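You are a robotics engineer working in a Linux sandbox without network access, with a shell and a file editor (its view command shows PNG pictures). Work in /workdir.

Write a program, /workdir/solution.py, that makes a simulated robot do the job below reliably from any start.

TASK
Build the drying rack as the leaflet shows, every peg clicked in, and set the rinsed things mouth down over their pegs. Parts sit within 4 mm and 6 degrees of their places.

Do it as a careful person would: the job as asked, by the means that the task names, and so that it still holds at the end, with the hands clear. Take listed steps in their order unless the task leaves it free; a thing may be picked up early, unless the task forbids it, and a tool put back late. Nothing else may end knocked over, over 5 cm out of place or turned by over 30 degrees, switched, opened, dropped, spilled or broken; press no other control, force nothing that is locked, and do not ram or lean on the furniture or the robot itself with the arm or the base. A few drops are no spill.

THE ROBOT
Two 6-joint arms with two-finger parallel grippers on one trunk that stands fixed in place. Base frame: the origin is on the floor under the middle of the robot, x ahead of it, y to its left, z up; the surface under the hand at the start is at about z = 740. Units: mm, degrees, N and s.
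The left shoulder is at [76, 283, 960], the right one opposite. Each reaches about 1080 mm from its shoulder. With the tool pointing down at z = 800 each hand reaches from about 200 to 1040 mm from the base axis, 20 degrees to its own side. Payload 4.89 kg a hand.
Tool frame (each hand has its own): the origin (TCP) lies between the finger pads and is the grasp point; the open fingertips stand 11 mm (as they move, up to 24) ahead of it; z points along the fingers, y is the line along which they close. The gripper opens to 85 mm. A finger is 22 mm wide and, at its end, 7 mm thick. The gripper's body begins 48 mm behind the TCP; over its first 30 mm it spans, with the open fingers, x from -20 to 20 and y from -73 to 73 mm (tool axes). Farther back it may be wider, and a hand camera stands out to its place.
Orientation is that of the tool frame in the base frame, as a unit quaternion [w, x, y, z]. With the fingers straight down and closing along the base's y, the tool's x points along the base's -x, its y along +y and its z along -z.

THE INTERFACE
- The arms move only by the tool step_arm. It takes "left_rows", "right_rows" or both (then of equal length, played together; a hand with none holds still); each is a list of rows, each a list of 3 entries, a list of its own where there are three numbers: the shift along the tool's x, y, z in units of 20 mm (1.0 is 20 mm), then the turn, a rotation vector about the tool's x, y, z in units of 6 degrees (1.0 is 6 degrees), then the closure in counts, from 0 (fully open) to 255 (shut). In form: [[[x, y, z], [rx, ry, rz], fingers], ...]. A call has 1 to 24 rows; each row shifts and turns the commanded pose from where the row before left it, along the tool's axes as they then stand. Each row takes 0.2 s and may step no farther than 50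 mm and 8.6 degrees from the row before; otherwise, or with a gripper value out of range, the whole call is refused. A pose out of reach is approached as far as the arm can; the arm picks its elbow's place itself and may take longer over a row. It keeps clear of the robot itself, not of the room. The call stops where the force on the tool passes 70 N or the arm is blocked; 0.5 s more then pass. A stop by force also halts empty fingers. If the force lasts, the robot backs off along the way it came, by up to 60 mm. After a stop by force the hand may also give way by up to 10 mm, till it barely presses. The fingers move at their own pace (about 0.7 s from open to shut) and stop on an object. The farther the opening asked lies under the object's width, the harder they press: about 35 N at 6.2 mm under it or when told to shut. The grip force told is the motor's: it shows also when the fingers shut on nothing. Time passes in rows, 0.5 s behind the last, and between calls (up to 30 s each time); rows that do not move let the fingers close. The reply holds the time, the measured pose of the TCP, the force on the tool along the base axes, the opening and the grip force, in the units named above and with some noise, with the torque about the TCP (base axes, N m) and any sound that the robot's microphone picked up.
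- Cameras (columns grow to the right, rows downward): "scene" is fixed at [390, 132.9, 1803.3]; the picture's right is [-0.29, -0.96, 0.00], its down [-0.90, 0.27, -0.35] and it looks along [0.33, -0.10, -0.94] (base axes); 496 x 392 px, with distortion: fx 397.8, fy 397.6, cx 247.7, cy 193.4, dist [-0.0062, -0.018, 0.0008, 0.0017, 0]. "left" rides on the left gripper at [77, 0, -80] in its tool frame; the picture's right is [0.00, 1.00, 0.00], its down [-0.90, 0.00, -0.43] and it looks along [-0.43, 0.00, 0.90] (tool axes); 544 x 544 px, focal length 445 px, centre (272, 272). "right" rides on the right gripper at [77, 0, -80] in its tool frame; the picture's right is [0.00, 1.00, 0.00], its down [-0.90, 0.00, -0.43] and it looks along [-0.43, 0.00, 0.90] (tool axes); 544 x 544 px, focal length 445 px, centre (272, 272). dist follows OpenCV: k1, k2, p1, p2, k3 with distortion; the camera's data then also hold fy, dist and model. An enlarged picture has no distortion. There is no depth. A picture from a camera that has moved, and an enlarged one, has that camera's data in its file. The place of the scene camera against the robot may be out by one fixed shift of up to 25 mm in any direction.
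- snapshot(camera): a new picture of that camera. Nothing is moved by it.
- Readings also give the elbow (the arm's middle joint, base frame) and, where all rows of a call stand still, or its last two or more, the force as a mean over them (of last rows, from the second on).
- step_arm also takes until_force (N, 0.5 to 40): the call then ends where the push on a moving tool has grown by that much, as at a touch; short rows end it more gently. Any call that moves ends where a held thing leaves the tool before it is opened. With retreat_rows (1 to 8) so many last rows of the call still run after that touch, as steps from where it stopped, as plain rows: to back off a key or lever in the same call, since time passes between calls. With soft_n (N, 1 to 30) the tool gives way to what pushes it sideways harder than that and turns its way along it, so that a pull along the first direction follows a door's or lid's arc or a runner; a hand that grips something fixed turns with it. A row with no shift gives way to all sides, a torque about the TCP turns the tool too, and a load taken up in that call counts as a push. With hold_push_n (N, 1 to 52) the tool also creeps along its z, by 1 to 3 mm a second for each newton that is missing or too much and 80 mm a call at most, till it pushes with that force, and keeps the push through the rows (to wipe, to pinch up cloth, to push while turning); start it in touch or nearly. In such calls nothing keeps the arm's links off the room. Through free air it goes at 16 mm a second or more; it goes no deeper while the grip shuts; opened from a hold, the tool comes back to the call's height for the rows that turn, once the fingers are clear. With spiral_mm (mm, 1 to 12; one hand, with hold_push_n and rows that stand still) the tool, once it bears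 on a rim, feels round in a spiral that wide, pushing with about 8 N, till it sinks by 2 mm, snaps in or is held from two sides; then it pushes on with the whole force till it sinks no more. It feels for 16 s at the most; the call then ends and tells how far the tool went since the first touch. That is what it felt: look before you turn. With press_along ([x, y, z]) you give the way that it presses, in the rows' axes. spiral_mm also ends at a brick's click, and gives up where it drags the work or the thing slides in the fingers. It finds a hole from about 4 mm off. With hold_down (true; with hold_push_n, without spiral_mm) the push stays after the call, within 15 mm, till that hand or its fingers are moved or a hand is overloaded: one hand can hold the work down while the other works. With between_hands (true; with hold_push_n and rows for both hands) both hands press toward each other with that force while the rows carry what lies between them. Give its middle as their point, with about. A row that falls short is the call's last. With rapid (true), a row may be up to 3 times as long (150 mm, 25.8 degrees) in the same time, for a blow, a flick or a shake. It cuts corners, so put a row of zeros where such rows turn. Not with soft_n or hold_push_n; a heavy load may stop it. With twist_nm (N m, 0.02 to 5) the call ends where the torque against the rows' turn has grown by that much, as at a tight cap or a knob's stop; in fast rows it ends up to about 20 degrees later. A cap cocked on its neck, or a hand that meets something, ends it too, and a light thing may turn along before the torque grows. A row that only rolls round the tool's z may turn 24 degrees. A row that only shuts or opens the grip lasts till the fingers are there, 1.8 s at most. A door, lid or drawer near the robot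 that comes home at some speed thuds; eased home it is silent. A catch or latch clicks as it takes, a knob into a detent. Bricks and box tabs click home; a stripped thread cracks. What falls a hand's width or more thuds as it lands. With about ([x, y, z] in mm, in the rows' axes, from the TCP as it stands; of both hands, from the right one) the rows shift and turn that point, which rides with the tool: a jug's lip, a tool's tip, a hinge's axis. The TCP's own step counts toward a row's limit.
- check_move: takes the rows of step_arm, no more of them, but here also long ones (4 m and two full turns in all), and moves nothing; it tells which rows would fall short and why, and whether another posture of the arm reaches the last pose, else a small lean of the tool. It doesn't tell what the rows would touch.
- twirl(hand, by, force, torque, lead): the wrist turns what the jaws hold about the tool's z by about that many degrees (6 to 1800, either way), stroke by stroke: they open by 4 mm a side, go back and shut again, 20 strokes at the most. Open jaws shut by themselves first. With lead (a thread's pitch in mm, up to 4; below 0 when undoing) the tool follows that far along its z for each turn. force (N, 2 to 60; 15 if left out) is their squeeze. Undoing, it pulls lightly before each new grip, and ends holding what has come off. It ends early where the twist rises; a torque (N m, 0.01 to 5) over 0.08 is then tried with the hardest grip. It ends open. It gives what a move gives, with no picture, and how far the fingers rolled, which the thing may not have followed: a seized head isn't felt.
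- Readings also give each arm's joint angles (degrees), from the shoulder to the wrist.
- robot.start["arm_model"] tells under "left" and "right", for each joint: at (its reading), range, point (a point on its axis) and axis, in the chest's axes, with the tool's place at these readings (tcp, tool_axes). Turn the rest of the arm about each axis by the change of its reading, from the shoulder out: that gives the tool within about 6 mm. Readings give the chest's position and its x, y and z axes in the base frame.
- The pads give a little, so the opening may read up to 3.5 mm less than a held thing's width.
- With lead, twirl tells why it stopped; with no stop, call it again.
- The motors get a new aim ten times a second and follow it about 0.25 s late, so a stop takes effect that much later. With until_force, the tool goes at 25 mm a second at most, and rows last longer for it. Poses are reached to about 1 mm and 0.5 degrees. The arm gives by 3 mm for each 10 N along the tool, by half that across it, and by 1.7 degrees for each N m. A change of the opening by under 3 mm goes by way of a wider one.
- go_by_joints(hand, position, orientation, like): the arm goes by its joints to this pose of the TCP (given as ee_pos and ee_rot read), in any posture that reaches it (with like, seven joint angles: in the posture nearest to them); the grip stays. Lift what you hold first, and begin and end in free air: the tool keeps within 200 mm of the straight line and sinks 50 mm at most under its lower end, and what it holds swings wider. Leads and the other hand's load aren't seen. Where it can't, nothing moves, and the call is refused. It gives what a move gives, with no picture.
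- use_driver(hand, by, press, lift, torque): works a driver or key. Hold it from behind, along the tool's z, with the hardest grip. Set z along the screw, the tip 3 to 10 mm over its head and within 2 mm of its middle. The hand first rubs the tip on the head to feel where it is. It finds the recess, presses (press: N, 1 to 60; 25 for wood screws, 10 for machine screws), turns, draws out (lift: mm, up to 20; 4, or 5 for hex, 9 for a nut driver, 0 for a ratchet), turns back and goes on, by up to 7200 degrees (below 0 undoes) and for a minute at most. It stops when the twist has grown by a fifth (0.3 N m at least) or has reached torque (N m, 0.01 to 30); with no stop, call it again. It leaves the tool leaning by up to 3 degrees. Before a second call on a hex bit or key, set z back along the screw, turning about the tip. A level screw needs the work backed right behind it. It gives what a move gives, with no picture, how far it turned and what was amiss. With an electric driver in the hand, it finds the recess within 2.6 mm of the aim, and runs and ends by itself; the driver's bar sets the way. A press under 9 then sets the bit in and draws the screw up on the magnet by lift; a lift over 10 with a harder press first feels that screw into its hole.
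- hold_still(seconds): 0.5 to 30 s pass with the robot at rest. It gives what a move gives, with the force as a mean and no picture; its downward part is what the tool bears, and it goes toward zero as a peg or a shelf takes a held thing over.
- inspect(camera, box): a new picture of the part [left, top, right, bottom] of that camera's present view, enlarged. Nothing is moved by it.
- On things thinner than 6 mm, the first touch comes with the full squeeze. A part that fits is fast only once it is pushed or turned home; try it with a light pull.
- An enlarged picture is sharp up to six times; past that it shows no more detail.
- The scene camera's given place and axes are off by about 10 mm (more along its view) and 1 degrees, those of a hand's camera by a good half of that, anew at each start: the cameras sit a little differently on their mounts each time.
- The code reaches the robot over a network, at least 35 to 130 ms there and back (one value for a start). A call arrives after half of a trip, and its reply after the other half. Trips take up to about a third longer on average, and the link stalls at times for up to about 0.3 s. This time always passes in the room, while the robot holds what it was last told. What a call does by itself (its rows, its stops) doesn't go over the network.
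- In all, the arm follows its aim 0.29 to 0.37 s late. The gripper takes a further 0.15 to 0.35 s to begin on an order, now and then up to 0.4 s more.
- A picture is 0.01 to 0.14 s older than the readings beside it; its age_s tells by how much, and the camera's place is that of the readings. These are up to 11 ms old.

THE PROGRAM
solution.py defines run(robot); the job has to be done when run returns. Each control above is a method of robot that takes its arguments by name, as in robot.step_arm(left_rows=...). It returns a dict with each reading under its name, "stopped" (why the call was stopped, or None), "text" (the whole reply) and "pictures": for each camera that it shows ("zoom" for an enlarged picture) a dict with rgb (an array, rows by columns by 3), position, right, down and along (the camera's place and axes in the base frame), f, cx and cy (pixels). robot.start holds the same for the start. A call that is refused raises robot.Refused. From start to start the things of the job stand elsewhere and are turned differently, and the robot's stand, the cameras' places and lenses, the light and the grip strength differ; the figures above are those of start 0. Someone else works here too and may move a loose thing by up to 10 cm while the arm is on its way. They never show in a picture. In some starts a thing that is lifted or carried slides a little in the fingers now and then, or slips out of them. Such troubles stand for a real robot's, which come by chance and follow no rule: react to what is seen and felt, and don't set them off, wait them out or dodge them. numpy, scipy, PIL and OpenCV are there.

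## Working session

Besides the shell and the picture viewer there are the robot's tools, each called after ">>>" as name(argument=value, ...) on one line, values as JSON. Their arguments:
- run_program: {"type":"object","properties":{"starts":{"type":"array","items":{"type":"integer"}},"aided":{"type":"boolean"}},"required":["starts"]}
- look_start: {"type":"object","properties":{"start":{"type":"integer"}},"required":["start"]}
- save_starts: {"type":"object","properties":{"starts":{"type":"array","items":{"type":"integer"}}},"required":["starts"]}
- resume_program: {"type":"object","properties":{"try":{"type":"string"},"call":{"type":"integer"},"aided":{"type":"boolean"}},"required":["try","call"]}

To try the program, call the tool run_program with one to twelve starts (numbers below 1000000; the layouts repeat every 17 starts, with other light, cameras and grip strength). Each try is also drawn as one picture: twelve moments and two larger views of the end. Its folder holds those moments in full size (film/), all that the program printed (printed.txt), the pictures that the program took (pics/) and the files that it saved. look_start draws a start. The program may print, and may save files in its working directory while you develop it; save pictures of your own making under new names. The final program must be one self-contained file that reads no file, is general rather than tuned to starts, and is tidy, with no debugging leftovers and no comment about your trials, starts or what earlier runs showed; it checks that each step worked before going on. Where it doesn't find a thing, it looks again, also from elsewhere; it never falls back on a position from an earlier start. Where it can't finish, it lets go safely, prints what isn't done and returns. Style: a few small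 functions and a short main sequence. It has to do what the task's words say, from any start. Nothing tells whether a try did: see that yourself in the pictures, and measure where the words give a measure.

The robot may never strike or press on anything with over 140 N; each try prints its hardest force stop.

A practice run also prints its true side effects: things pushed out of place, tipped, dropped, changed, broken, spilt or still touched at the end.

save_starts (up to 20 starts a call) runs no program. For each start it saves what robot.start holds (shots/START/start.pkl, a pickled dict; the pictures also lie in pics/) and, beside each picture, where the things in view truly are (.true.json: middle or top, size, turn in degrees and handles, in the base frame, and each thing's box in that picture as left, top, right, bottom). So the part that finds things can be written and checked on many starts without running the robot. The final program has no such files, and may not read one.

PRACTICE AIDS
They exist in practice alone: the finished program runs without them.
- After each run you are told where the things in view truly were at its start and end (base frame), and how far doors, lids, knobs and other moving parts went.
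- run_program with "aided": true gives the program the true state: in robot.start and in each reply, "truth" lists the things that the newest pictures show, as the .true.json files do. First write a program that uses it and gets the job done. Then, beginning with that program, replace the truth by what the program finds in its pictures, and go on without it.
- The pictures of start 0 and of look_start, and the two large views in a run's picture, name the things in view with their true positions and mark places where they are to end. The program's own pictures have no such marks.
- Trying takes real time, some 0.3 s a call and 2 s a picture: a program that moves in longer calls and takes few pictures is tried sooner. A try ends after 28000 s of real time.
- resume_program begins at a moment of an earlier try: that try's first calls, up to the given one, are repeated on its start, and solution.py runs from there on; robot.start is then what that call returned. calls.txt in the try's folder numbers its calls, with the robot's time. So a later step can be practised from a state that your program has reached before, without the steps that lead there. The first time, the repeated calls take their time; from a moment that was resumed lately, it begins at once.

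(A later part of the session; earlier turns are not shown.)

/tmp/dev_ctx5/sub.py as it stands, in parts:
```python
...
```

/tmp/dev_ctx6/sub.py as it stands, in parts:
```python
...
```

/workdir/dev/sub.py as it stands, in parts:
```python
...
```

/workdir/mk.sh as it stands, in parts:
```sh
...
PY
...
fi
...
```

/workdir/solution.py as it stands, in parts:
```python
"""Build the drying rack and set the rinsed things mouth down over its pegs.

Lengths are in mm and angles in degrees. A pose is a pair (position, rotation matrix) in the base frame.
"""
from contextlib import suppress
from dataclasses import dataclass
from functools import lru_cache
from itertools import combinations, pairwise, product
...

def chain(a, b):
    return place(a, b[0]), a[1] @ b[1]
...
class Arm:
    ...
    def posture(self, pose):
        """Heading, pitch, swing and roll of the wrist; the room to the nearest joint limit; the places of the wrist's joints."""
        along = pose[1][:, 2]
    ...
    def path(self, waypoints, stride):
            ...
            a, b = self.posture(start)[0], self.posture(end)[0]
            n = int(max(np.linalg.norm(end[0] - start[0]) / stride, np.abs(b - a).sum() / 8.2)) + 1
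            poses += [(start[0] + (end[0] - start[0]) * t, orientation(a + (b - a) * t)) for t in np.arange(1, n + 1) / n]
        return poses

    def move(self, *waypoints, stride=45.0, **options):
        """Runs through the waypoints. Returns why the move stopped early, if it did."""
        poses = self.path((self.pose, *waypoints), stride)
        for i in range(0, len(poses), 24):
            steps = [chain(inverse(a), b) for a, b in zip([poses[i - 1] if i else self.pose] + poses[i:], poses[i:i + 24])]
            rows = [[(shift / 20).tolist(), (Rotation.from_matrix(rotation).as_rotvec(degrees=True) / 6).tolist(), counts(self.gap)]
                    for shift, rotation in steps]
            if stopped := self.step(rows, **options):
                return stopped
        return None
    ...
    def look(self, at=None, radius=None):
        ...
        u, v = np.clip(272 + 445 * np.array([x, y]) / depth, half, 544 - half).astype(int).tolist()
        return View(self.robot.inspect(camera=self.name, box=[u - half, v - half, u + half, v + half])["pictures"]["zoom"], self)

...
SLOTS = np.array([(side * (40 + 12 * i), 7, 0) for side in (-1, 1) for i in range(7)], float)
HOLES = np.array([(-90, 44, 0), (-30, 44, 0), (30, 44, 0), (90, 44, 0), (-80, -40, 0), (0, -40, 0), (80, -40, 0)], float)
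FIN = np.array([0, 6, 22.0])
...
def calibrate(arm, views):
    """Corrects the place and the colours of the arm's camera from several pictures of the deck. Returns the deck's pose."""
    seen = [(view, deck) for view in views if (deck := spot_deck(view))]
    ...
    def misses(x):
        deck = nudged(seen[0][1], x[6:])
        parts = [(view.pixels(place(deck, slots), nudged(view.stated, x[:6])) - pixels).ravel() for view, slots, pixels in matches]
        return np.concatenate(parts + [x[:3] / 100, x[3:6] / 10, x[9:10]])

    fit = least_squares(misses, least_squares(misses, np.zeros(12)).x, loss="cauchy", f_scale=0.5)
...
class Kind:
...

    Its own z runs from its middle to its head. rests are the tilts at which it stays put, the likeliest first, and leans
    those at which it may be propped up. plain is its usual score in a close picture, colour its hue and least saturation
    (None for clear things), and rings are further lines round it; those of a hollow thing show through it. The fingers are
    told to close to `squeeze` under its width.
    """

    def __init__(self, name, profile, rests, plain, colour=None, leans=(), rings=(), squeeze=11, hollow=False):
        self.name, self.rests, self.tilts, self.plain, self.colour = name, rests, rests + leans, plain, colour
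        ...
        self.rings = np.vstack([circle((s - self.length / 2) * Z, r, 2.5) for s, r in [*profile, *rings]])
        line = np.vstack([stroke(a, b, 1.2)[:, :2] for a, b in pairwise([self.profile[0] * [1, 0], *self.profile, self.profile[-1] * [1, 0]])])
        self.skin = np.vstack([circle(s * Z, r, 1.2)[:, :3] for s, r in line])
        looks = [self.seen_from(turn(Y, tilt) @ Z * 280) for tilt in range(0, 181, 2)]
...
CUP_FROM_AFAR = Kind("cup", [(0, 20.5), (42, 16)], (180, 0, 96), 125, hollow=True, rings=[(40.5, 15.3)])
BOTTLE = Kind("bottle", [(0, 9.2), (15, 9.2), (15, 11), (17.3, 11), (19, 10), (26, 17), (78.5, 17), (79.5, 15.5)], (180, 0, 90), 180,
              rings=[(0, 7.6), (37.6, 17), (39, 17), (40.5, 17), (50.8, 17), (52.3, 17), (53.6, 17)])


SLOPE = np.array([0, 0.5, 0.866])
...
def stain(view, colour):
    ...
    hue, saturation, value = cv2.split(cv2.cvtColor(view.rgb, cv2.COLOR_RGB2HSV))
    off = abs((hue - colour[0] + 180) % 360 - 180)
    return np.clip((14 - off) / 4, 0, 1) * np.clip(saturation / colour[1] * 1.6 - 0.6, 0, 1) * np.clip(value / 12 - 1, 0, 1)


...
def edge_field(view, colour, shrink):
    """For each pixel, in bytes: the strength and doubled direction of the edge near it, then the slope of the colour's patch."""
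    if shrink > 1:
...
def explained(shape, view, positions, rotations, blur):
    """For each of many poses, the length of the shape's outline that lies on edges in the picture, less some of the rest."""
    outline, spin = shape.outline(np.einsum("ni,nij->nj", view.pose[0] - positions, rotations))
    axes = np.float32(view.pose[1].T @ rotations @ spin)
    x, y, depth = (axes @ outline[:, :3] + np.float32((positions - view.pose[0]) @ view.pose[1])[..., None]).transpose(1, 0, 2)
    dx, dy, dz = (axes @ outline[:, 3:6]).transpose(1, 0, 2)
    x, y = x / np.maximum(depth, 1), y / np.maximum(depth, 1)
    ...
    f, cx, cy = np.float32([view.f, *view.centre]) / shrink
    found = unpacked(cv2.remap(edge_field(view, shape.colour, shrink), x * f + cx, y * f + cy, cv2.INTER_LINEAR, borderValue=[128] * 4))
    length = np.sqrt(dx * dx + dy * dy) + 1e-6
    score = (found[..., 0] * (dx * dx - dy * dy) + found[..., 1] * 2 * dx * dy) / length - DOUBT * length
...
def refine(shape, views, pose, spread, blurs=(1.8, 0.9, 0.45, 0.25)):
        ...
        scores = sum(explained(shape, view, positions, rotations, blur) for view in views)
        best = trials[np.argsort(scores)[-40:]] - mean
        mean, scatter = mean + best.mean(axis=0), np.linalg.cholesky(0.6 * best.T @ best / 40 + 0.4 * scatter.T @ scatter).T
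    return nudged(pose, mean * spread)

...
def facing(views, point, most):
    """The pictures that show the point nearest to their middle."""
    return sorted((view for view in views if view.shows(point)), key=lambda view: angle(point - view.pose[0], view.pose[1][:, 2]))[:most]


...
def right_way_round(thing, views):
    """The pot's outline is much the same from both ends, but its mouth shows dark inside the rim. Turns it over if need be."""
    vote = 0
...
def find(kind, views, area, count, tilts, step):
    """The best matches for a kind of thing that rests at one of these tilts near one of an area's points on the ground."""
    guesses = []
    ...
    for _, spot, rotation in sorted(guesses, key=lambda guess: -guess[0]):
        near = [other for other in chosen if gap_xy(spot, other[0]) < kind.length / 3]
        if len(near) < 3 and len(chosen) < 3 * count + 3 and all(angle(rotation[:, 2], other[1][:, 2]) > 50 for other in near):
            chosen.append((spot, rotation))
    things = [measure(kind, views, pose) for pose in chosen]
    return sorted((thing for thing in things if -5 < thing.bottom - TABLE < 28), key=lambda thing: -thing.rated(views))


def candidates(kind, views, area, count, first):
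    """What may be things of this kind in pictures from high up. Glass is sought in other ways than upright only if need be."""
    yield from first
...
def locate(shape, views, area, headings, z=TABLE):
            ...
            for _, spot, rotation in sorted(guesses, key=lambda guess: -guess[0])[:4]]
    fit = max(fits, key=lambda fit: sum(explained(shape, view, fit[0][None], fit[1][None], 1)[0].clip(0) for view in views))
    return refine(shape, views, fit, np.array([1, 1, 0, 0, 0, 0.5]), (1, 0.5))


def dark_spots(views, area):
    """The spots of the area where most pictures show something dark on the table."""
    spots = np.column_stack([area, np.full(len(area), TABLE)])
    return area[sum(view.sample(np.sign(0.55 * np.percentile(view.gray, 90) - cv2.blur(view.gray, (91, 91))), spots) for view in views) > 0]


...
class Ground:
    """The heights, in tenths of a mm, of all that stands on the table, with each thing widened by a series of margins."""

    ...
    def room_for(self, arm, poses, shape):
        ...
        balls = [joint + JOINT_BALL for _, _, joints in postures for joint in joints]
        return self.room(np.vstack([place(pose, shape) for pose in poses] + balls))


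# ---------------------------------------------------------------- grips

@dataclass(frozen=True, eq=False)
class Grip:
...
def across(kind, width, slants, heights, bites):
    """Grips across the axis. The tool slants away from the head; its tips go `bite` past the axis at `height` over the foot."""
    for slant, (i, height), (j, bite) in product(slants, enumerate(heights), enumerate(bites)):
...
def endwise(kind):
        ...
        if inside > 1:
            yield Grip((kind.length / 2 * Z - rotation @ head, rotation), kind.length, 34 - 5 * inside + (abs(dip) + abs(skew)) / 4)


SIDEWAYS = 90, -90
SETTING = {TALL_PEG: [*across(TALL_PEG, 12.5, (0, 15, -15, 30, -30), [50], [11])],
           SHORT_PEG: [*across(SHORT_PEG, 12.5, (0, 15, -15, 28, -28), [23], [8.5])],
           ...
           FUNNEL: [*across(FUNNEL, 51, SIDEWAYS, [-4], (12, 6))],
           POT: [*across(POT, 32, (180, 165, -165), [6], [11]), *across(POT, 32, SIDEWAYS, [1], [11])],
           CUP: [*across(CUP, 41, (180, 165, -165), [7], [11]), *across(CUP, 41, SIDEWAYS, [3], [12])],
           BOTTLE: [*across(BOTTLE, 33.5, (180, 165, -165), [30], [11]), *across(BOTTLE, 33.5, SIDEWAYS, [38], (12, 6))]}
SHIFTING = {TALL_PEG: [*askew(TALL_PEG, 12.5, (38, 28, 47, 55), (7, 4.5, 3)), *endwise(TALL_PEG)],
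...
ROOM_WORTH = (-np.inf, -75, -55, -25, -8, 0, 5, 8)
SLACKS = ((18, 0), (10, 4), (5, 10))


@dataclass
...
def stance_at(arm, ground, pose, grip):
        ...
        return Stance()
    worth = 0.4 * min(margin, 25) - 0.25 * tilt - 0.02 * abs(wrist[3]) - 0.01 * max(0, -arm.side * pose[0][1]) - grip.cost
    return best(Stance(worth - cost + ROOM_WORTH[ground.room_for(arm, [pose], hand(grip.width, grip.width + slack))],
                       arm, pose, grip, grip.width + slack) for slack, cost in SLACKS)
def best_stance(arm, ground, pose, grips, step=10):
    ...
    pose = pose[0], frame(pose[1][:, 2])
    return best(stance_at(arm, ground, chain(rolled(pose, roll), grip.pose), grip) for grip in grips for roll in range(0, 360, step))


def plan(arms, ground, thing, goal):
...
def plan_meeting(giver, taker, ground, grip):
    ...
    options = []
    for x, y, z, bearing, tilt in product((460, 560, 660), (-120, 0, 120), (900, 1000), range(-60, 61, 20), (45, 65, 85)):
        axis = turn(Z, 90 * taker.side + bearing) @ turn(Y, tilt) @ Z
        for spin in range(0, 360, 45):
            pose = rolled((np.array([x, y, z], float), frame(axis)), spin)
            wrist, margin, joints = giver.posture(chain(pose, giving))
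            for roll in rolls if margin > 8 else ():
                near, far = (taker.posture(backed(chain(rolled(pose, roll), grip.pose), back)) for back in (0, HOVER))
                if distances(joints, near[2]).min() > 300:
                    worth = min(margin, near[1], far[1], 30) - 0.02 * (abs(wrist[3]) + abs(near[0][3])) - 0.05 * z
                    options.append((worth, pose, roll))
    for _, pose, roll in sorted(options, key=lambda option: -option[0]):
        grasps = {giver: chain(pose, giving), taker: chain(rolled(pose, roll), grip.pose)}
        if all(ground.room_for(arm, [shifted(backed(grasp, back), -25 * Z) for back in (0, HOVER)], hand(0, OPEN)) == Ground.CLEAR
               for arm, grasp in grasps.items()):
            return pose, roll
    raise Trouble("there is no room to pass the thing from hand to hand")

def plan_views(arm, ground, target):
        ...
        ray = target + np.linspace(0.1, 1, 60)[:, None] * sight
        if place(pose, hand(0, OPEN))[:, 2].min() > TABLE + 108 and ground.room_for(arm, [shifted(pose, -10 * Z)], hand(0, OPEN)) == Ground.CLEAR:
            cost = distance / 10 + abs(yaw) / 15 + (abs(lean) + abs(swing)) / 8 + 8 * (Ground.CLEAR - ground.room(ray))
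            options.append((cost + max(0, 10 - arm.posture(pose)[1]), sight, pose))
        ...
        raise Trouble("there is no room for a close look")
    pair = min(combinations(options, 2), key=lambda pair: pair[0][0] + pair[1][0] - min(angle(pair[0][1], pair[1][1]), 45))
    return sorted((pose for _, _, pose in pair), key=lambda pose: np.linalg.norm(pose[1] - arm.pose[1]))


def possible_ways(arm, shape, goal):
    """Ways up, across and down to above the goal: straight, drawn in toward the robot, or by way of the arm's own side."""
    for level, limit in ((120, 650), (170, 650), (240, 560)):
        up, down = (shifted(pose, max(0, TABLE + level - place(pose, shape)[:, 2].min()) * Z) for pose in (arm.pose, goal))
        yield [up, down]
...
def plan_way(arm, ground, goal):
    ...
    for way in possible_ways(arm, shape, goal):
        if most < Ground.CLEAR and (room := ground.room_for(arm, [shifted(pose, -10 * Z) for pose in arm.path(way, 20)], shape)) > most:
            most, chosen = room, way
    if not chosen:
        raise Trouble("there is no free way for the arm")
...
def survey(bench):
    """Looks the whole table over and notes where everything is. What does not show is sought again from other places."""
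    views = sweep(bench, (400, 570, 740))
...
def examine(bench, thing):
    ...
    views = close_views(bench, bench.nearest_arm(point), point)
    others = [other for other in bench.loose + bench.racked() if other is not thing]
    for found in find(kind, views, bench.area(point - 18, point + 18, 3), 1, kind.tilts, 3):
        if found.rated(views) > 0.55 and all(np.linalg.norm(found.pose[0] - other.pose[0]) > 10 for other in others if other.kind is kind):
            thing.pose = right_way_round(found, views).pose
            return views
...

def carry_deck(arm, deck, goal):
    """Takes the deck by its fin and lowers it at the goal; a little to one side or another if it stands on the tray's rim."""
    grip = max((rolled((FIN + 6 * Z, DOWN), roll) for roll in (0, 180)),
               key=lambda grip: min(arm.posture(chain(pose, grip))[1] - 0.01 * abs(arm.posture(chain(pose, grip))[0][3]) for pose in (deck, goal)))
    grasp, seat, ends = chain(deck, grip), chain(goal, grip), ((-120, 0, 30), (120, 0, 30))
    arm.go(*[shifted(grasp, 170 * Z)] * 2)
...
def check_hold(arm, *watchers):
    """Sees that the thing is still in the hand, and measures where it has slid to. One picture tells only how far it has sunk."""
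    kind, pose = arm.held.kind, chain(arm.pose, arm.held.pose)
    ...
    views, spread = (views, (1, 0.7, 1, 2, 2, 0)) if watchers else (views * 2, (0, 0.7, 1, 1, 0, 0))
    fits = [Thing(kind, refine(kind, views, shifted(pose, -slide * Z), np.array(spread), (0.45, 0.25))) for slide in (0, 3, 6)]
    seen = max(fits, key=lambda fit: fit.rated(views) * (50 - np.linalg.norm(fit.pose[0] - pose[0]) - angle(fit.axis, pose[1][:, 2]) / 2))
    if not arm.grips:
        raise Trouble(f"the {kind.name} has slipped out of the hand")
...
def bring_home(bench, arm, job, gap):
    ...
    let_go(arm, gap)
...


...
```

```bash
cd /workdir; cat > /tmp/tidy1.py <<'E'
exec(open('dev/sub.py').read())
sub('p1','''"""Build the drying rack and set the rinsed things mouth down over its pegs.

Lengths are in mm and angles in degrees. A pose is a pair (position, rotation matrix) in the base frame.
"""''','''"""Build the drying rack and set the rinsed things mouth down over its pegs.

The hand cameras are calibrated on the deck's slots, and every thing is found by fitting its outline to their pictures.
A height map of all that stands on the table decides the grips and the ways. Each part is looked at once it is set.

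Lengths are in mm and angles in degrees. A pose is a pair (position, rotation matrix) in the base frame.
"""''')
sub('p1','''        """Heading, pitch, swing and roll of the wrist; the room to the nearest joint limit; the places of the wrist's joints."""''',
'''        """The wrist's heading, pitch, swing and roll; the room to the nearest joint limit; the wrist's joints."""''')
sub('p1','''            n = int(max(np.linalg.norm(end[0] - start[0]) / stride, np.abs(b - a).sum() / 8.2)) + 1
            poses += [(start[0] + (end[0] - start[0]) * t, orientation(a + (b - a) * t)) for t in np.arange(1, n + 1) / n]
        return poses
''','''            way = end[0] - start[0]
            n = int(max(np.linalg.norm(way) / stride, np.abs(b - a).sum() / 8.2)) + 1
            poses += [(start[0] + way * t, orientation(a + (b - a) * t)) for t in np.arange(1, n + 1) / n]
        return poses

    def row(self, start, end):
        shift, rotation = chain(inverse(start), end)
        twist = Rotation.from_matrix(rotation).as_rotvec(degrees=True)
        return [(shift / 20).tolist(), (twist / 6).tolist(), counts(self.gap)]
''')
sub('p1','''        poses = self.path((self.pose, *waypoints), stride)
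        for i in range(0, len(poses), 24):
            steps = [chain(inverse(a), b) for a, b in zip([poses[i - 1] if i else self.pose] + poses[i:], poses[i:i + 24])]
            rows = [[(shift / 20).tolist(), (Rotation.from_matrix(rotation).as_rotvec(degrees=True) / 6).tolist(), counts(self.gap)]
                    for shift, rotation in steps]
            if stopped := self.step(rows, **options):
''','''        poses = [self.pose] + self.path((self.pose, *waypoints), stride)
        rows = [self.row(start, end) for start, end in pairwise(poses)]
        for i in range(0, len(rows), 24):
            if stopped := self.step(rows[i:i + 24], **options):
''')
sub('p1','''        return View(self.robot.inspect(camera=self.name, box=[u - half, v - half, u + half, v + half])["pictures"]["zoom"], self)''',
'''        reply = self.robot.inspect(camera=self.name, box=[u - half, v - half, u + half, v + half])
        return View(reply["pictures"]["zoom"], self)''')
sub('p1','''HOLES = np.array([(-90, 44, 0), (-30, 44, 0), (30, 44, 0), (90, 44, 0), (-80, -40, 0), (0, -40, 0), (80, -40, 0)], float)''',
'''HOLES = np.array([(x, 44, 0) for x in (-90, -30, 30, 90)] + [(x, -40, 0) for x in (-80, 0, 80)], float)''')
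sub('p1','''    """Corrects the place and the colours of the arm's camera from several pictures of the deck. Returns the deck's pose."""''',
'''    """Corrects the place and the colours of the arm's camera from pictures of the deck. Returns the deck's pose."""''')
sub('p1','''        parts = [(view.pixels(place(deck, slots), nudged(view.stated, x[:6])) - pixels).ravel() for view, slots, pixels in matches]
''','''        parts = [(view.pixels(place(deck, slots), nudged(view.stated, x[:6])) - pixels).ravel()
                 for view, slots, pixels in matches]
''')

sub('p2','''    Its own z runs from its middle to its head. rests are the tilts at which it stays put, the likeliest first, and leans
    those at which it may be propped up. plain is its usual score in a close picture, colour its hue and least saturation
    (None for clear things), and rings are further lines round it; those of a hollow thing show through it. The fingers are
    told to close to `squeeze` under its width.
''','''    Its own z runs from its middle to its head.
    rests: the tilts at which it stays put, the likeliest first; leans: those at which it may be propped up.
    plain: the length of its outline that shows in a close picture.
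    colour: its hue and least saturation; None for clear things.
    rings: further lines round it; those of a hollow thing show through it.
    squeeze: how far under its width the fingers are told to close.
''')
sub('p2','''        line = np.vstack([stroke(a, b, 1.2)[:, :2] for a, b in pairwise([self.profile[0] * [1, 0], *self.profile, self.profile[-1] * [1, 0]])])
''','''        closed = [(-self.length / 2, 0), *self.profile, (self.length / 2, 0)]
        line = np.vstack([stroke(a, b, 1.2)[:, :2] for a, b in pairwise(closed)])
''')
sub('p2','''BOTTLE = Kind("bottle", [(0, 9.2), (15, 9.2), (15, 11), (17.3, 11), (19, 10), (26, 17), (78.5, 17), (79.5, 15.5)], (180, 0, 90), 180,
              rings=[(0, 7.6), (37.6, 17), (39, 17), (40.5, 17), (50.8, 17), (52.3, 17), (53.6, 17)])

''','''BOTTLE = Kind("bottle", [(0, 9.2), (15, 9.2), (15, 11), (17.3, 11), (19, 10), (26, 17), (78.5, 17), (79.5, 15.5)],
              (180, 0, 90), 180, rings=[(0, 7.6), (37.6, 17), (39, 17), (40.5, 17), (50.8, 17), (52.3, 17), (53.6, 17)])
''')
sub('p2','''    off = abs((hue - colour[0] + 180) % 360 - 180)
    return np.clip((14 - off) / 4, 0, 1) * np.clip(saturation / colour[1] * 1.6 - 0.6, 0, 1) * np.clip(value / 12 - 1, 0, 1)
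''','''    off = abs((hue - colour[0] + 180) % 360 - 180)
    return np.clip([(14 - off) / 4, saturation / colour[1] * 1.6 - 0.6, value / 12 - 1], 0, 1).prod(axis=0)
''')
sub('p2','''    """For each pixel, in bytes: the strength and doubled direction of the edge near it, then the slope of the colour's patch."""''',
'''    """For each pixel, packed: the strength and doubled direction of its edge, then the slope of the colour's patch."""''')
sub('p2','''    """For each of many poses, the length of the shape's outline that lies on edges in the picture, less some of the rest."""''',
'''    """For each of many poses, the length of the shape's outline that lies on edges, less some of the rest."""''')
sub('p2','''    x, y, depth = (axes @ outline[:, :3] + np.float32((positions - view.pose[0]) @ view.pose[1])[..., None]).transpose(1, 0, 2)
''','''    middles = np.float32((positions - view.pose[0]) @ view.pose[1])
    x, y, depth = (axes @ outline[:, :3] + middles[..., None]).transpose(1, 0, 2)
''')
sub('p2','''    found = unpacked(cv2.remap(edge_field(view, shape.colour, shrink), x * f + cx, y * f + cy, cv2.INTER_LINEAR, borderValue=[128] * 4))
''','''    field = edge_field(view, shape.colour, shrink)
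    found = unpacked(cv2.remap(field, x * f + cx, y * f + cy, cv2.INTER_LINEAR, borderValue=[128] * 4))
''')
sub('p2','''        best = trials[np.argsort(scores)[-40:]] - mean
        mean, scatter = mean + best.mean(axis=0), np.linalg.cholesky(0.6 * best.T @ best / 40 + 0.4 * scatter.T @ scatter).T
''','''        elite = trials[np.argsort(scores)[-40:]] - mean
        mean = mean + elite.mean(axis=0)
        scatter = np.linalg.cholesky(0.6 * elite.T @ elite / 40 + 0.4 * scatter.T @ scatter).T
''')
sub('p2','''    return sorted((view for view in views if view.shows(point)), key=lambda view: angle(point - view.pose[0], view.pose[1][:, 2]))[:most]
''','''    showing = [view for view in views if view.shows(point)]
    return sorted(showing, key=lambda view: angle(point - view.pose[0], view.pose[1][:, 2]))[:most]
''')
sub('p2','''    """The pot's outline is much the same from both ends, but its mouth shows dark inside the rim. Turns it over if need be."""''',
'''    """Turns a fitted pot over if need be: its outline is much the same from both ends, but its mouth shows dark."""''')
sub('p2','''    """The best matches for a kind of thing that rests at one of these tilts near one of an area's points on the ground."""''',
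'''    """The best matches for a kind of thing that rests at one of these tilts on the ground of an area."""''')
sub('p2','''        near = [other for other in chosen if gap_xy(spot, other[0]) < kind.length / 3]
        if len(near) < 3 and len(chosen) < 3 * count + 3 and all(angle(rotation[:, 2], other[1][:, 2]) > 50 for other in near):
            chosen.append((spot, rotation))
    things = [measure(kind, views, pose) for pose in chosen]
    return sorted((thing for thing in things if -5 < thing.bottom - TABLE < 28), key=lambda thing: -thing.rated(views))
''','''        near = [other[1][:, 2] for other in chosen if gap_xy(spot, other[0]) < kind.length / 3]
        if len(near) < 3 and len(chosen) < 3 * count + 3 and all(angle(rotation[:, 2], axis) > 50 for axis in near):
            chosen.append((spot, rotation))
    things = [measure(kind, views, pose) for pose in chosen]
    return sorted((thing for thing in things if -5 < thing.bottom - TABLE < 28), key=lambda thing: -thing.rated(views))
''')
sub('p2','''    """What may be things of this kind in pictures from high up. Glass is sought in other ways than upright only if need be."""''',
'''    """What may be things of this kind in pictures from high up. Glass is sought upright first, then at other tilts."""''')
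sub('p2','''    fit = max(fits, key=lambda fit: sum(explained(shape, view, fit[0][None], fit[1][None], 1)[0].clip(0) for view in views))
    return refine(shape, views, fit, np.array([1, 1, 0, 0, 0, 0.5]), (1, 0.5))
''','''    scores = [sum(explained(shape, view, fit[0][None], fit[1][None], 1)[0].clip(0) for view in views) for fit in fits]
    return refine(shape, views, fits[np.argmax(scores)], np.array([1, 1, 0, 0, 0, 0.5]), (1, 0.5))
''')
sub('p2','''    spots = np.column_stack([area, np.full(len(area), TABLE)])
    return area[sum(view.sample(np.sign(0.55 * np.percentile(view.gray, 90) - cv2.blur(view.gray, (91, 91))), spots) for view in views) > 0]
''','''    spots, votes = np.column_stack([area, np.full(len(area), TABLE)]), 0
    for view in views:
        darkness = 0.55 * np.percentile(view.gray, 90) - cv2.blur(view.gray, (91, 91))
        votes += view.sample(np.sign(darkness), spots)
    return area[votes > 0]
''')

sub('p3','''    """The heights, in tenths of a mm, of all that stands on the table, with each thing widened by a series of margins."""''',
'''    """Maps of the heights of all that stands on the table, in tenths of a mm, with ever wider margins round it."""''')
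sub('p3','''    """Grips across the axis. The tool slants away from the head; its tips go `bite` past the axis at `height` over the foot."""''',
'''    """Grips across the axis, slanting away from the head. The tips go `bite` past the axis, `height` over the foot."""''')
sub('p3','''            yield Grip((kind.length / 2 * Z - rotation @ head, rotation), kind.length, 34 - 5 * inside + (abs(dip) + abs(skew)) / 4)
''','''            cost = 34 - 5 * inside + (abs(dip) + abs(skew)) / 4
            yield Grip((kind.length / 2 * Z - rotation @ head, rotation), kind.length, cost)
''')
sub('p3','''SIDEWAYS = 90, -90
SETTING =''','''# Grips with which a thing can be set on the rack, passed to the other hand, or only shifted to a freer place.
SIDEWAYS, FOOT_ON = (90, -90), (180, 165, -165)
SETTING =''')
sub('p3','''across(POT, 32, (180, 165, -165), [6]''','''across(POT, 32, FOOT_ON, [6]''')
sub('p3','''across(CUP, 41, (180, 165, -165), [7]''','''across(CUP, 41, FOOT_ON, [7]''')
sub('p3','''across(BOTTLE, 33.5, (180, 165, -165), [30]''','''across(BOTTLE, 33.5, FOOT_ON, [30]''')
sub('p3','''    worth = 0.4 * min(margin, 25) - 0.25 * tilt - 0.02 * abs(wrist[3]) - 0.01 * max(0, -arm.side * pose[0][1]) - grip.cost
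''','''    crossing = max(0, -arm.side * pose[0][1])
    worth = 0.4 * min(margin, 25) - 0.25 * tilt - 0.02 * abs(wrist[3]) - 0.01 * crossing - grip.cost
''')
sub('p3','''    return best(stance_at(arm, ground, chain(rolled(pose, roll), grip.pose), grip) for grip in grips for roll in range(0, 360, step))
''','''    return best(stance_at(arm, ground, chain(rolled(pose, roll), grip.pose), grip)
                for grip, roll in product(grips, range(0, 360, step)))
''')
sub('p3','''    for x, y, z, bearing, tilt in product((460, 560, 660), (-120, 0, 120), (900, 1000), range(-60, 61, 20), (45, 65, 85)):
        axis = turn(Z, 90 * taker.side + bearing) @ turn(Y, tilt) @ Z
        for spin in range(0, 360, 45):
            pose = rolled((np.array([x, y, z], float), frame(axis)), spin)
            wrist, margin, joints = giver.posture(chain(pose, giving))
            for roll in rolls if margin > 8 else ():
                near, far = (taker.posture(backed(chain(rolled(pose, roll), grip.pose), back)) for back in (0, HOVER))
                if distances(joints, near[2]).min() > 300:
                    worth = min(margin, near[1], far[1], 30) - 0.02 * (abs(wrist[3]) + abs(near[0][3])) - 0.05 * z
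                    options.append((worth, pose, roll))
    for _, pose, roll in sorted(options, key=lambda option: -option[0]):
        grasps = {giver: chain(pose, giving), taker: chain(rolled(pose, roll), grip.pose)}
        if all(ground.room_for(arm, [shifted(backed(grasp, back), -25 * Z) for back in (0, HOVER)], hand(0, OPEN)) == Ground.CLEAR
               for arm, grasp in grasps.items()):
            return pose, roll
''','''    for spot, bearing, tilt, spin in product(MEETING_SPOTS, range(-60, 61, 20), (45, 65, 85), range(0, 360, 45)):
        pose = rolled((spot, frame(turn(Z, 90 * taker.side + bearing) @ turn(Y, tilt) @ Z)), spin)
        wrist, margin, joints = giver.posture(chain(pose, giving))
        for roll in rolls if margin > 8 else ():
            near, far = (taker.posture(backed(chain(rolled(pose, roll), grip.pose), back)) for back in (0, HOVER))
            if distances(joints, near[2]).min() > 300:
                worth = min(margin, near[1], far[1], 30) - 0.02 * (abs(wrist[3]) + abs(near[0][3])) - 0.05 * spot[2]
                options.append((worth, pose, roll))
    for _, pose, roll in sorted(options, key=lambda option: -option[0]):
        grasps = (giver, chain(pose, giving)), (taker, chain(rolled(pose, roll), grip.pose))
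        if all(ground.clear_for(arm, backed(grasp, back), 25) for arm, grasp in grasps for back in (0, HOVER)):
            return pose, roll
''')
sub('p3','''        return self.room(np.vstack([place(pose, shape) for pose in poses] + balls))
''','''        return self.room(np.vstack([place(pose, shape) for pose in poses] + balls))

    def clear_for(self, arm, pose, headroom):
        """Whether the open hand at this pose would be clear of everything even if it were this much lower."""
        return self.room_for(arm, [shifted(pose, -headroom * Z)], hand(0, OPEN)) == self.CLEAR
''')
sub('p3','''SLACKS = ((18, 0), (10, 4), (5, 10))
''','''SLACKS = ((18, 0), (10, 4), (5, 10))
MEETING_SPOTS = np.array([*product((460, 560, 660), (-120, 0, 120), (900, 1000))], float)
''')
sub('p3','''        if place(pose, hand(0, OPEN))[:, 2].min() > TABLE + 108 and ground.room_for(arm, [shifted(pose, -10 * Z)], hand(0, OPEN)) == Ground.CLEAR:
''','''        if lowest(pose, hand(0, OPEN)) > TABLE + 108 and ground.clear_for(arm, pose, 10):
''')
sub('p3','''    pair = min(combinations(options, 2), key=lambda pair: pair[0][0] + pair[1][0] - min(angle(pair[0][1], pair[1][1]), 45))
    return sorted((pose for _, _, pose in pair), key=lambda pose: np.linalg.norm(pose[1] - arm.pose[1]))
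''','''    pairs = [(a[0] + b[0] - min(angle(a[1], b[1]), 45), a[2], b[2]) for a, b in combinations(options, 2)]
    _, *poses = min(pairs, key=lambda pair: pair[0])
    return sorted(poses, key=lambda pose: np.linalg.norm(pose[1] - arm.pose[1]))
''')
sub('p3','''    """Ways up, across and down to above the goal: straight, drawn in toward the robot, or by way of the arm's own side."""''',
'''    """Ways up and across to above the goal: straight, drawn in toward the robot, or by way of the arm's own side."""''')
sub('p3','''shifted(pose, max(0, TABLE + level - place(pose, shape)[:, 2].min()) * Z)''','''shifted(pose, max(0, TABLE + level - lowest(pose, shape)) * Z)''')
sub('p3','''        if most < Ground.CLEAR and (room := ground.room_for(arm, [shifted(pose, -10 * Z) for pose in arm.path(way, 20)], shape)) > most:
            most, chosen = room, way
''','''        room = ground.room_for(arm, [shifted(pose, -10 * Z) for pose in arm.path(way, 20)], shape)
        if room > most:
            most, chosen = room, way
        if most == Ground.CLEAR:
            break
''')
sub('p1','''def chain(a, b):''','''def lowest(pose, points):
    return place(pose, points)[:, 2].min()


def chain(a, b):''')

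sub('p4','''    """Looks the whole table over and notes where everything is. What does not show is sought again from other places."""''',
'''    """Looks the table over and notes where everything is. What does not show is sought again from other places."""''')
sub('p4','''    others = [other for other in bench.loose + bench.racked() if other is not thing]
    for found in find(kind, views, bench.area(point - 18, point + 18, 3), 1, kind.tilts, 3):
        if found.rated(views) > 0.55 and all(np.linalg.norm(found.pose[0] - other.pose[0]) > 10 for other in others if other.kind is kind):
''','''    twins = [other.pose[0] for other in bench.loose + bench.racked() if other.kind is kind and other is not thing]
    for found in find(kind, views, bench.area(point - 18, point + 18, 3), 1, kind.tilts, 3):
        if found.rated(views) > 0.55 and all(np.linalg.norm(found.pose[0] - twin) > 10 for twin in twins):
''')
sub('p4','''def carry_deck(arm, deck, goal):
    """Takes the deck by its fin and lowers it at the goal; a little to one side or another if it stands on the tray's rim."""
    grip = max((rolled((FIN + 6 * Z, DOWN), roll) for roll in (0, 180)),
               key=lambda grip: min(arm.posture(chain(pose, grip))[1] - 0.01 * abs(arm.posture(chain(pose, grip))[0][3]) for pose in (deck, goal)))
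    grasp, seat''','''def fin_grip(arm, *decks):
    """Of the two ways to hold the deck by its fin, the one that suits the arm best at all these poses of the deck."""
    def ease(grip):
        postures = [arm.posture(chain(deck, grip)) for deck in decks]
        return min(margin - 0.01 * abs(wrist[3]) for wrist, margin, _ in postures)

    return max((rolled((FIN + 6 * Z, DOWN), roll) for roll in (0, 180)), key=ease)


def carry_deck(arm, deck, goal):
    """Takes the deck by its fin and lowers it at the goal; a little to the side if it stands on the tray's rim."""
    grip = fin_grip(arm, deck, goal)
    grasp, seat''')
sub('p4','''    """Sees that the thing is still in the hand, and measures where it has slid to. One picture tells only how far it has sunk."""''',
'''    """Sees that the thing is still in the hand and where it has slid to. One camera tells only how far it has sunk."""''')
sub('p4','''    fits = [Thing(kind, refine(kind, views, shifted(pose, -slide * Z), np.array(spread), (0.45, 0.25))) for slide in (0, 3, 6)]
    seen = max(fits, key=lambda fit: fit.rated(views) * (50 - np.linalg.norm(fit.pose[0] - pose[0]) - angle(fit.axis, pose[1][:, 2]) / 2))
''','''    starts = [shifted(pose, -slide * Z) for slide in (0, 3, 6)]
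    fits = [Thing(kind, refine(kind, views, start, np.array(spread), (0.45, 0.25))) for start in starts]
    slips = [np.linalg.norm(fit.pose[0] - pose[0]) + angle(fit.axis, pose[1][:, 2]) / 2 for fit in fits]
    seen = fits[np.argmax([fit.rated(views) * (50 - slip) for fit, slip in zip(fits, slips)])]
''')
sub('p4','''    """The loose thing to use for a job: one that is at its place already, else the most upright."""
    things, goal = [thing for thing in bench.loose if thing.kind is job[0]], bench.goal(job)
    if not things:
        raise Trouble(f"no loose {job[0].name} shows")
    return max(things, key=lambda thing: abs(thing.axis[2]) + 2 * (gap_xy(thing.pose[0], goal[0]) < 20) - thing.pose[0][0] / 1e4)
''','''    """The loose thing to use for a job: one that is at its place already, else the most upright, else the nearest."""
    def merit(thing):
        return 2 * (gap_xy(thing.pose[0], bench.goal(job)[0]) < 20) + abs(thing.axis[2]) - thing.pose[0][0] / 1e4

    things = [thing for thing in bench.loose if thing.kind is job[0]]
    if not things:
        raise Trouble(f"no loose {job[0].name} shows")
    return max(things, key=merit)
''')
sub('p4','''    (press_peg if job[0] in PEGS else lower_onto_peg)(arm, seat_of(bench, arm, job))
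''','''    if job[0] in PEGS:
        press_peg(arm, seat_of(bench, arm, job))
    else:
        lower_onto_peg(arm, seat_of(bench, arm, job))
''')
E
python3 /tmp/tidy1.py; ./mk.sh clean; awk 'length($0)>120 {print NR ": " $0}' solution.py; python3 -c "import solution"; wc -l solution.py
```

```text
1444 solution.py
```

```bash
cd /workdir; cat >> dev/log.py <<'E'
# ---- drop injection (practice only): DROPS = {kind name: probability}
DROPS = {}
_rng = np.random.default_rng()
_step = Arm.step
def _dropstep(self, rows, **options):
    d = LOG.get('drop')
    if d is not None and self.held and not options and len(rows) > 1 and self.grips and not LOG['bench'].other(self).held:
        if d >= len(rows):
            LOG['drop'] = d - len(rows)
        else:
            LOG['drop'] = None
            wide = counts(min(OPEN, self.read('finger_gap') + 8))
            _step(self, (rows[:d] + [[r[0], r[1], wide] for r in rows[d:d + 3]] + [[[0, 0, 0], [0, 0, 0], wide]] * 2)[-24:] if d < 19 else rows[:d] + [[[0, 0, 0], [0, 0, 0], wide]])
            _step(self, [[[0, 0, 0], [0, 0, 0], wide]] * 3)
            _step(self, [[[0, 0, 0], [0, 0, 0], counts(self.gap)]])
            L('INJECTED DROP', self.held.kind.name, self.pose[0], 'grips', self.grips)
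            raise Trouble('injected drop')
    return _step(self, rows, **options)
Arm.step = _dropstep
_persist2 = persist
def persist(bench, step, *a, **k):
    LOG['drop'] = None
    if step is install and a[0] not in bench.done and _rng.random() < DROPS.get(a[0][0].name, 0):
        LOG['drop'] = int(_rng.integers(0, 22 if a[0][0].name in ('tall peg', 'short peg', 'funnel') else 55))
    return _persist2(bench, step, *a, **k)
E
./mk.sh extra "DROPS={'tall peg':.25,'short peg':.3,'bottle':.3,'cup':1,'funnel':1,'pot':1}"
```

```text
(no output)
```

>>> run_program(starts=[66,67,68,69,70,71], aided=true)

```text
start 66: the program ran to its end; ended at 2482 s after 1467 calls; force stops 0; side effects: dry case on the floor; picture: runs/029_start66/film.png
truly, at the start (base frame, mm): drip tray middle [665.0, -38.0, 748.0], turned -90.0 degrees; peg deck middle [619.0, 306.0, 764.0], turned 163.0 degrees; rinsed bottle middle [619.0, -225.0, 784.0], turned 179.0 degrees; rinsed bottle middle [660.0, -462.0, 780.0], turned -53.0 degrees; rinsed bottle middle [738.0, -485.0, 780.0], turned 74.0 degrees; rinsed bottle middle [904.0, -320.0, 780.0], turned 38.0 degrees; measuring cup middle [443.0, -21.0, 761.0], turned -80.0 degrees; yellow funnel middle [727.0, -392.0, 772.0], turned 128.0 degrees; lens pot middle [538.0, 1.0, 758.0], turned 94.0 degrees; tall peg middle [878.0, 374.0, 771.0], turned 10.0 degrees; tall peg middle [774.0, 453.0, 771.0], turned -104.0 degrees; tall peg middle [835.0, 306.0, 771.0], turned -84.0 degrees; tall peg middle [771.0, 29.0, 771.0], turned 178.0 degrees; short peg middle [830.0, 236.0, 756.0], turned -8.0 degrees; short peg middle [528.0, 91.0, 756.0], turned 0.0 degrees; short peg middle [663.0, 104.0, 747.0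], turned -76.0 degrees
truly, at the end (base frame, mm): drip tray middle [665.0, -39.0, 748.0], turned -90.0 degrees; peg deck middle [664.0, -40.0, 763.0], turned -90.0 degrees; rinsed bottle middle [708.0, 49.0, 804.0], turned 81.0 degrees; rinsed bottle middle [707.0, -129.0, 804.0], turned 60.0 degrees; rinsed bottle middle [707.0, -12.0, 804.0], turned 125.0 degrees; rinsed bottle middle [708.0, -72.0, 804.0], turned -177.0 degrees; measuring cup middle [624.0, 39.0, 781.0], turned -4.0 degrees; yellow funnel middle [624.0, -40.0, 788.0], turned 158.0 degrees; lens pot middle [305.0, -351.0, 16.0], turned 33.0 degrees; tall peg middle [708.0, -130.0, 783.0], turned -62.0 degrees; tall peg middle [708.0, -11.0, 783.0], turned -133.0 degrees; tall peg middle [708.0, -71.0, 783.0], turned -113.0 degrees; tall peg middle [708.0, 49.0, 783.0], turned 177.0 degrees; short peg middle [624.0, 40.0, 768.0], turned -7.0 degrees; short peg middle [624.0, -120.0, 768.0], turned -103.0 degrees; face cloth middle [608.0, -808.0, 759.0], its own corners [[654.0, -909.0, 743.0], [661.0, -772.0, 746.0], [571.0, -680.0, 743.0], [531.0, -860.0, 744.0]], 32% lying open
Trouble: injected drop.
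Trouble: injected drop.
Trouble: injected drop.
Trouble: injected drop.
Trouble: injected drop.
Trouble: no loose pot shows.
Trouble: no loose pot shows.
Trouble: no loose pot shows.
Trouble: no loose pot shows.
Gave up: no loose pot shows. Not done: pot.

start 67: the program ran to its end; ended at 2566 s after 1489 calls; force stops 0; side effects: none; picture: runs/029_start67/film.png
truly, at the start (base frame, mm): drip tray middle [615.0, -88.0, 748.0], turned -90.0 degrees; peg deck middle [602.0, 291.0, 765.0], turned 59.0 degrees; rinsed bottle middle [816.0, -372.0, 780.0], turned -74.0 degrees; rinsed bottle middle [558.0, -424.0, 784.0], turned -59.0 degrees; rinsed bottle middle [427.0, -284.0, 780.0], turned 161.0 degrees; measuring cup middle [452.0, -47.0, 761.0], turned -135.0 degrees; yellow funnel middle [629.0, -431.0, 772.0], turned 104.0 degrees; lens pot middle [461.0, -154.0, 758.0], turned 79.0 degrees; tall peg middle [746.0, 389.0, 771.0], turned -81.0 degrees; tall peg middle [792.0, 211.0, 771.0], turned -52.0 degrees; tall peg middle [454.0, 46.0, 771.0], turned -167.0 degrees; tall peg middle [721.0, 6.0, 771.0], turned 24.0 degrees; short peg middle [738.0, 124.0, 760.0], turned -6.0 degrees; short peg middle [524.0, 137.0, 760.0], turned 148.0 degrees; short peg middle [832.0, 270.0, 747.0], turned -90.0 degrees; job tray middle [635.0, -363.0, 746.0], turned -78.0 degrees
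truly, at the end (base frame, mm): drip tray middle [615.0, -88.0, 748.0], turned -90.0 degrees; peg deck middle [614.0, -87.0, 763.0], turned -90.0 degrees; rinsed bottle middle [658.0, 4.0, 804.0], turned -31.0 degrees; rinsed bottle middle [657.0, -116.0, 804.0], turned -47.0 degrees; rinsed bottle middle [656.0, -57.0, 804.0], turned -102.0 degrees; rinsed bottle middle [658.0, -176.0, 804.0], turned -109.0 degrees; measuring cup middle [573.0, -6.0, 781.0], turned -131.0 degrees; yellow funnel middle [573.0, -86.0, 788.0], turned 119.0 degrees; lens pot middle [574.0, -167.0, 778.0], turned -70.0 degrees; tall peg middle [658.0, -117.0, 783.0], turned -122.0 degrees; tall peg middle [658.0, -177.0, 783.0], turned -140.0 degrees; tall peg middle [658.0, 3.0, 783.0], turned -157.0 degrees; tall peg middle [658.0, -57.0, 783.0], turned 24.0 degrees; short peg middle [574.0, -7.0, 768.0], turned 139.0 degrees; job tray middle [635.0, -363.0, 746.0], turned -78.0 degrees
Trouble: injected drop.
Trouble: injected drop.
Trouble: injected drop.
Trouble: injected drop.
Trouble: injected drop.
Trouble: injected drop.
Trouble: the fingers did not close on the thing.
Trouble: injected drop.
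Trouble: injected drop.

start 68: the program ran to its end; ended at 3108 s after 1609 calls; force stops 0; side effects: none; picture: runs/029_start68/film.png
truly, at the start (base frame, mm): drip tray middle [665.0, -38.0, 748.0], turned -90.0 degrees; peg deck middle [615.0, 349.0, 765.0], turned -58.0 degrees; rinsed bottle middle [445.0, -407.0, 780.0], turned -134.0 degrees; rinsed bottle middle [878.0, -382.0, 780.0], turned -49.0 degrees; rinsed bottle middle [483.0, -270.0, 780.0], turned 140.0 degrees; rinsed bottle middle [798.0, -321.0, 784.0], turned 43.0 degrees; measuring cup middle [495.0, 12.0, 761.0], turned -170.0 degrees; yellow funnel middle [696.0, -399.0, 772.0], turned 33.0 degrees; lens pot middle [694.0, -283.0, 762.0], turned -43.0 degrees; tall peg middle [841.0, 439.0, 771.0], turned 168.0 degrees; tall peg middle [684.0, 143.0, 775.0], turned -65.0 degrees; tall peg middle [646.0, 116.0, 771.0], turned -172.0 degrees; tall peg middle [773.0, -146.0, 771.0], turned 44.0 degrees; short peg middle [850.0, 300.0, 756.0], turned -59.0 degrees; short peg middle [890.0, 357.0, 756.0], turned 41.0 degrees; short peg middle [817.0, 381.0, 768.0], turned 80.0 degrees
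truly, at the end (base frame, mm): drip tray middle [664.0, -38.0, 748.0], turned -90.0 degrees; peg deck middle [662.0, -39.0, 763.0], turned -90.0 degrees; rinsed bottle middle [706.0, 50.0, 804.0], turned 3.0 degrees; rinsed bottle middle [421.0, -100.0, 780.0], turned -93.0 degrees; rinsed bottle middle [707.0, -5.0, 805.0], turned 83.0 degrees; rinsed bottle middle [687.0, -59.0, 790.0], turned 71.0 degrees; measuring cup middle [495.0, 12.0, 761.0], turned -170.0 degrees; yellow funnel middle [696.0, -399.0, 772.0], turned 33.0 degrees; lens pot middle [694.0, -283.0, 762.0], turned -43.0 degrees; tall peg middle [707.0, -70.0, 784.0], turned 130.0 degrees; tall peg middle [706.0, 51.0, 783.0], turned -76.0 degrees; tall peg middle [706.0, -129.0, 783.0], turned -122.0 degrees; tall peg middle [706.0, -9.0, 783.0], turned 54.0 degrees; short peg middle [622.0, -39.0, 768.0], turned -88.0 degrees; short peg middle [622.0, -118.0, 768.0], turned 8.0 degrees; short peg middle [622.0, 41.0, 768.0], turned 50.0 degrees
Trouble: injected drop.
Trouble: the fingers did not close on the thing.
Trouble: the fingers did not close on the thing.
Trouble: stopped in row 7 (right hand): the held thing left the tool; the commanded pose is now the measured one.
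Trouble: injected drop.
Trouble: injected drop.
Trouble: the bottle does not go over its peg.
Trouble: the bottle does not go over its peg.
Trouble: the bottle does not go over its peg.
Trouble: the bottle does not go over its peg.
Gave up: the bottle does not go over its peg. Not done: bottle, bottle, cup, funnel, pot.

start 69: the program ran to its end; ended at 2186 s after 1221 calls; force stops 0; side effects: none; picture: runs/029_start69/film.png
truly, at the start (base frame, mm): drip tray middle [615.0, -88.0, 748.0], turned -90.0 degrees; peg deck middle [502.0, 252.0, 765.0], turned -59.0 degrees; rinsed bottle middle [456.0, -382.0, 780.0], turned -82.0 degrees; rinsed bottle middle [448.0, -100.0, 780.0], turned -17.0 degrees; rinsed bottle middle [461.0, -235.0, 780.0], turned -126.0 degrees; rinsed bottle middle [687.0, -532.0, 780.0], turned 82.0 degrees; measuring cup middle [692.0, -313.0, 765.0], turned 76.0 degrees; yellow funnel middle [640.0, -404.0, 772.0], turned 120.0 degrees; lens pot middle [840.0, -476.0, 758.0], turned 138.0 degrees; tall peg middle [766.0, 320.0, 765.0], turned -79.0 degrees; tall peg middle [813.0, 193.0, 749.0], turned -74.0 degrees; tall peg middle [826.0, 222.0, 771.0], turned 98.0 degrees; tall peg middle [741.0, 141.0, 775.0], turned 169.0 degrees; short peg middle [760.0, 365.0, 756.0], turned -128.0 degrees; short peg middle [806.0, 155.0, 756.0], turned 16.0 degrees; short peg middle [844.0, 155.0, 756.0], turned 40.0 degrees
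truly, at the end (base frame, mm): drip tray middle [615.0, -88.0, 748.0], turned -90.0 degrees; peg deck middle [613.0, -90.0, 763.0], turned -90.0 degrees; rinsed bottle middle [657.0, -60.0, 804.0], turned -68.0 degrees; rinsed bottle middle [656.0, 0.0, 804.0], turned -74.0 degrees; rinsed bottle middle [656.0, -119.0, 804.0], turned -143.0 degrees; rinsed bottle middle [657.0, -180.0, 804.0], turned -38.0 degrees; measuring cup middle [573.0, -9.0, 781.0], turned -70.0 degrees; yellow funnel middle [573.0, -89.0, 788.0], turned 148.0 degrees; lens pot middle [572.0, -170.0, 778.0], turned 108.0 degrees; tall peg middle [657.0, -60.0, 783.0], turned -11.0 degrees; tall peg middle [657.0, -120.0, 783.0], turned 40.0 degrees; tall peg middle [658.0, -180.0, 783.0], turned 110.0 degrees; tall peg middle [657.0, 0.0, 783.0], turned 158.0 degrees; short peg middle [573.0, -10.0, 768.0], turned -149.0 degrees; job tray middle [635.0, -363.0, 746.0], turned -78.0 degrees; face cloth middle [558.0, -858.0, 759.0], its own corners [[604.0, -958.0, 743.0], [611.0, -822.0, 746.0], [521.0, -730.0, 743.0], [482.0, -910.0, 744.0]], 32% lying open
Trouble: injected drop.
Trouble: injected drop.
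Trouble: injected drop.
Trouble: injected drop.
Trouble: the fingers did not close on the thing.
Trouble: injected drop.

start 70: the program ran to its end; ended at 2154 s after 1218 calls; force stops 0; side effects: none; picture: runs/029_start70/film.png
truly, at the start (base frame, mm): drip tray middle [715.0, -88.0, 748.0], turned -90.0 degrees; peg deck middle [601.0, 247.0, 765.0], turned 13.0 degrees; rinsed bottle middle [675.0, -547.0, 780.0], turned 153.0 degrees; rinsed bottle middle [609.0, -359.0, 784.0], turned -155.0 degrees; rinsed bottle middle [750.0, -375.0, 784.0], turned -166.0 degrees; rinsed bottle middle [701.0, -326.0, 784.0], turned 63.0 degrees; measuring cup middle [573.0, -148.0, 761.0], turned 46.0 degrees; yellow funnel middle [949.0, -388.0, 768.0], turned -131.0 degrees; lens pot middle [465.0, -107.0, 758.0], turned -95.0 degrees; tall peg middle [851.0, 389.0, 749.0], turned 2.0 degrees; tall peg middle [940.0, 196.0, 771.0], turned 98.0 degrees; tall peg middle [662.0, 108.0, 775.0], turned -45.0 degrees; tall peg middle [892.0, 199.0, 771.0], turned -135.0 degrees; short peg middle [928.0, 149.0, 756.0], turned -47.0 degrees; short peg middle [872.0, 381.0, 756.0], turned 132.0 degrees; short peg middle [825.0, -136.0, 756.0], turned 179.0 degrees
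truly, at the end (base frame, mm): drip tray middle [716.0, -86.0, 748.0], turned -90.0 degrees; peg deck middle [715.0, -85.0, 763.0], turned -90.0 degrees; rinsed bottle middle [759.0, -53.0, 804.0], turned 50.0 degrees; rinsed bottle middle [758.0, 7.0, 804.0], turned 37.0 degrees; rinsed bottle middle [759.0, -114.0, 804.0], turned -175.0 degrees; rinsed bottle middle [758.0, -174.0, 804.0], turned 130.0 degrees; measuring cup middle [674.0, -4.0, 781.0], turned 101.0 degrees; yellow funnel middle [675.0, -83.0, 788.0], turned -99.0 degrees; lens pot middle [674.0, -165.0, 778.0], turned -157.0 degrees; tall peg middle [759.0, -174.0, 783.0], turned 21.0 degrees; tall peg middle [759.0, -115.0, 783.0], turned 108.0 degrees; tall peg middle [759.0, 6.0, 783.0], turned -52.0 degrees; tall peg middle [759.0, -54.0, 783.0], turned -155.0 degrees; short peg middle [675.0, -165.0, 768.0], turned 13.0 degrees; short peg middle [675.0, -4.0, 768.0], turned -171.0 degrees; job tray middle [701.0, -408.0, 746.0], turned -81.0 degrees
Trouble: injected drop.
Trouble: injected drop.
Trouble: injected drop.
Trouble: injected drop.
Trouble: injected drop.
Trouble: injected drop.

start 71: the program ran to its end; ended at 2357 s after 1316 calls; force stops 0; side effects: none; picture: runs/029_start71/film.png
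truly, at the start (base frame, mm): drip tray middle [615.0, -88.0, 748.0], turned -90.0 degrees; peg deck middle [581.0, 288.0, 765.0], turned 88.0 degrees; rinsed bottle middle [488.0, -215.0, 780.0], turned -21.0 degrees; rinsed bottle middle [861.0, -392.0, 780.0], turned 74.0 degrees; rinsed bottle middle [354.0, -288.0, 780.0], turned -116.0 degrees; measuring cup middle [650.0, -273.0, 765.0], turned -14.0 degrees; yellow funnel middle [427.0, -325.0, 768.0], turned 153.0 degrees; lens pot middle [647.0, -525.0, 758.0], turned -157.0 degrees; tall peg middle [553.0, 93.0, 783.0], turned -8.0 degrees; tall peg middle [836.0, 224.0, 771.0], turned 85.0 degrees; tall peg middle [767.0, 401.0, 771.0], turned 179.0 degrees; tall peg middle [516.0, 133.0, 775.0], turned 36.0 degrees; short peg middle [739.0, 158.0, 762.0], turned 31.0 degrees; short peg middle [771.0, 326.0, 760.0], turned -40.0 degrees; short peg middle [728.0, 229.0, 774.0], turned 37.0 degrees; job tray middle [635.0, -363.0, 746.0], turned -78.0 degrees
truly, at the end (base frame, mm): drip tray middle [616.0, -89.0, 748.0], turned -90.0 degrees; peg deck middle [616.0, -90.0, 763.0], turned -90.0 degrees; rinsed bottle middle [660.0, 0.0, 804.0], turned -78.0 degrees; rinsed bottle middle [661.0, -121.0, 804.0], turned 166.0 degrees; rinsed bottle middle [660.0, -60.0, 804.0], turned -131.0 degrees; rinsed bottle middle [660.0, -180.0, 804.0], turned -25.0 degrees; measuring cup middle [323.0, -228.0, 757.0], turned 175.0 degrees; yellow funnel middle [427.0, -325.0, 768.0], turned 153.0 degrees; lens pot middle [647.0, -525.0, 758.0], turned -157.0 degrees; tall peg middle [660.0, -60.0, 783.0], turned -18.0 degrees; tall peg middle [660.0, -180.0, 783.0], turned 45.0 degrees; tall peg middle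 [660.0, -120.0, 783.0], turned 139.0 degrees; tall peg middle [660.0, 0.0, 783.0], turned 36.0 degrees; short peg middle [576.0, -170.0, 768.0], turned 44.0 degrees; short peg middle [576.0, -90.0, 768.0], turned -69.0 degrees; short peg middle [577.0, -10.0, 768.0], turned 6.0 degrees
Trouble: the fingers did not close on the thing.
Trouble: stopped in row 3 (left hand): the held thing left the tool; the commanded pose is now the measured one.
Trouble: injected drop.
Trouble: injected drop.
Trouble: no loose cup shows.
Trouble: no loose cup shows.
Trouble: no loose cup shows.
Trouble: no loose cup shows.
Gave up: no loose cup shows. Not done: cup, funnel, pot.
```

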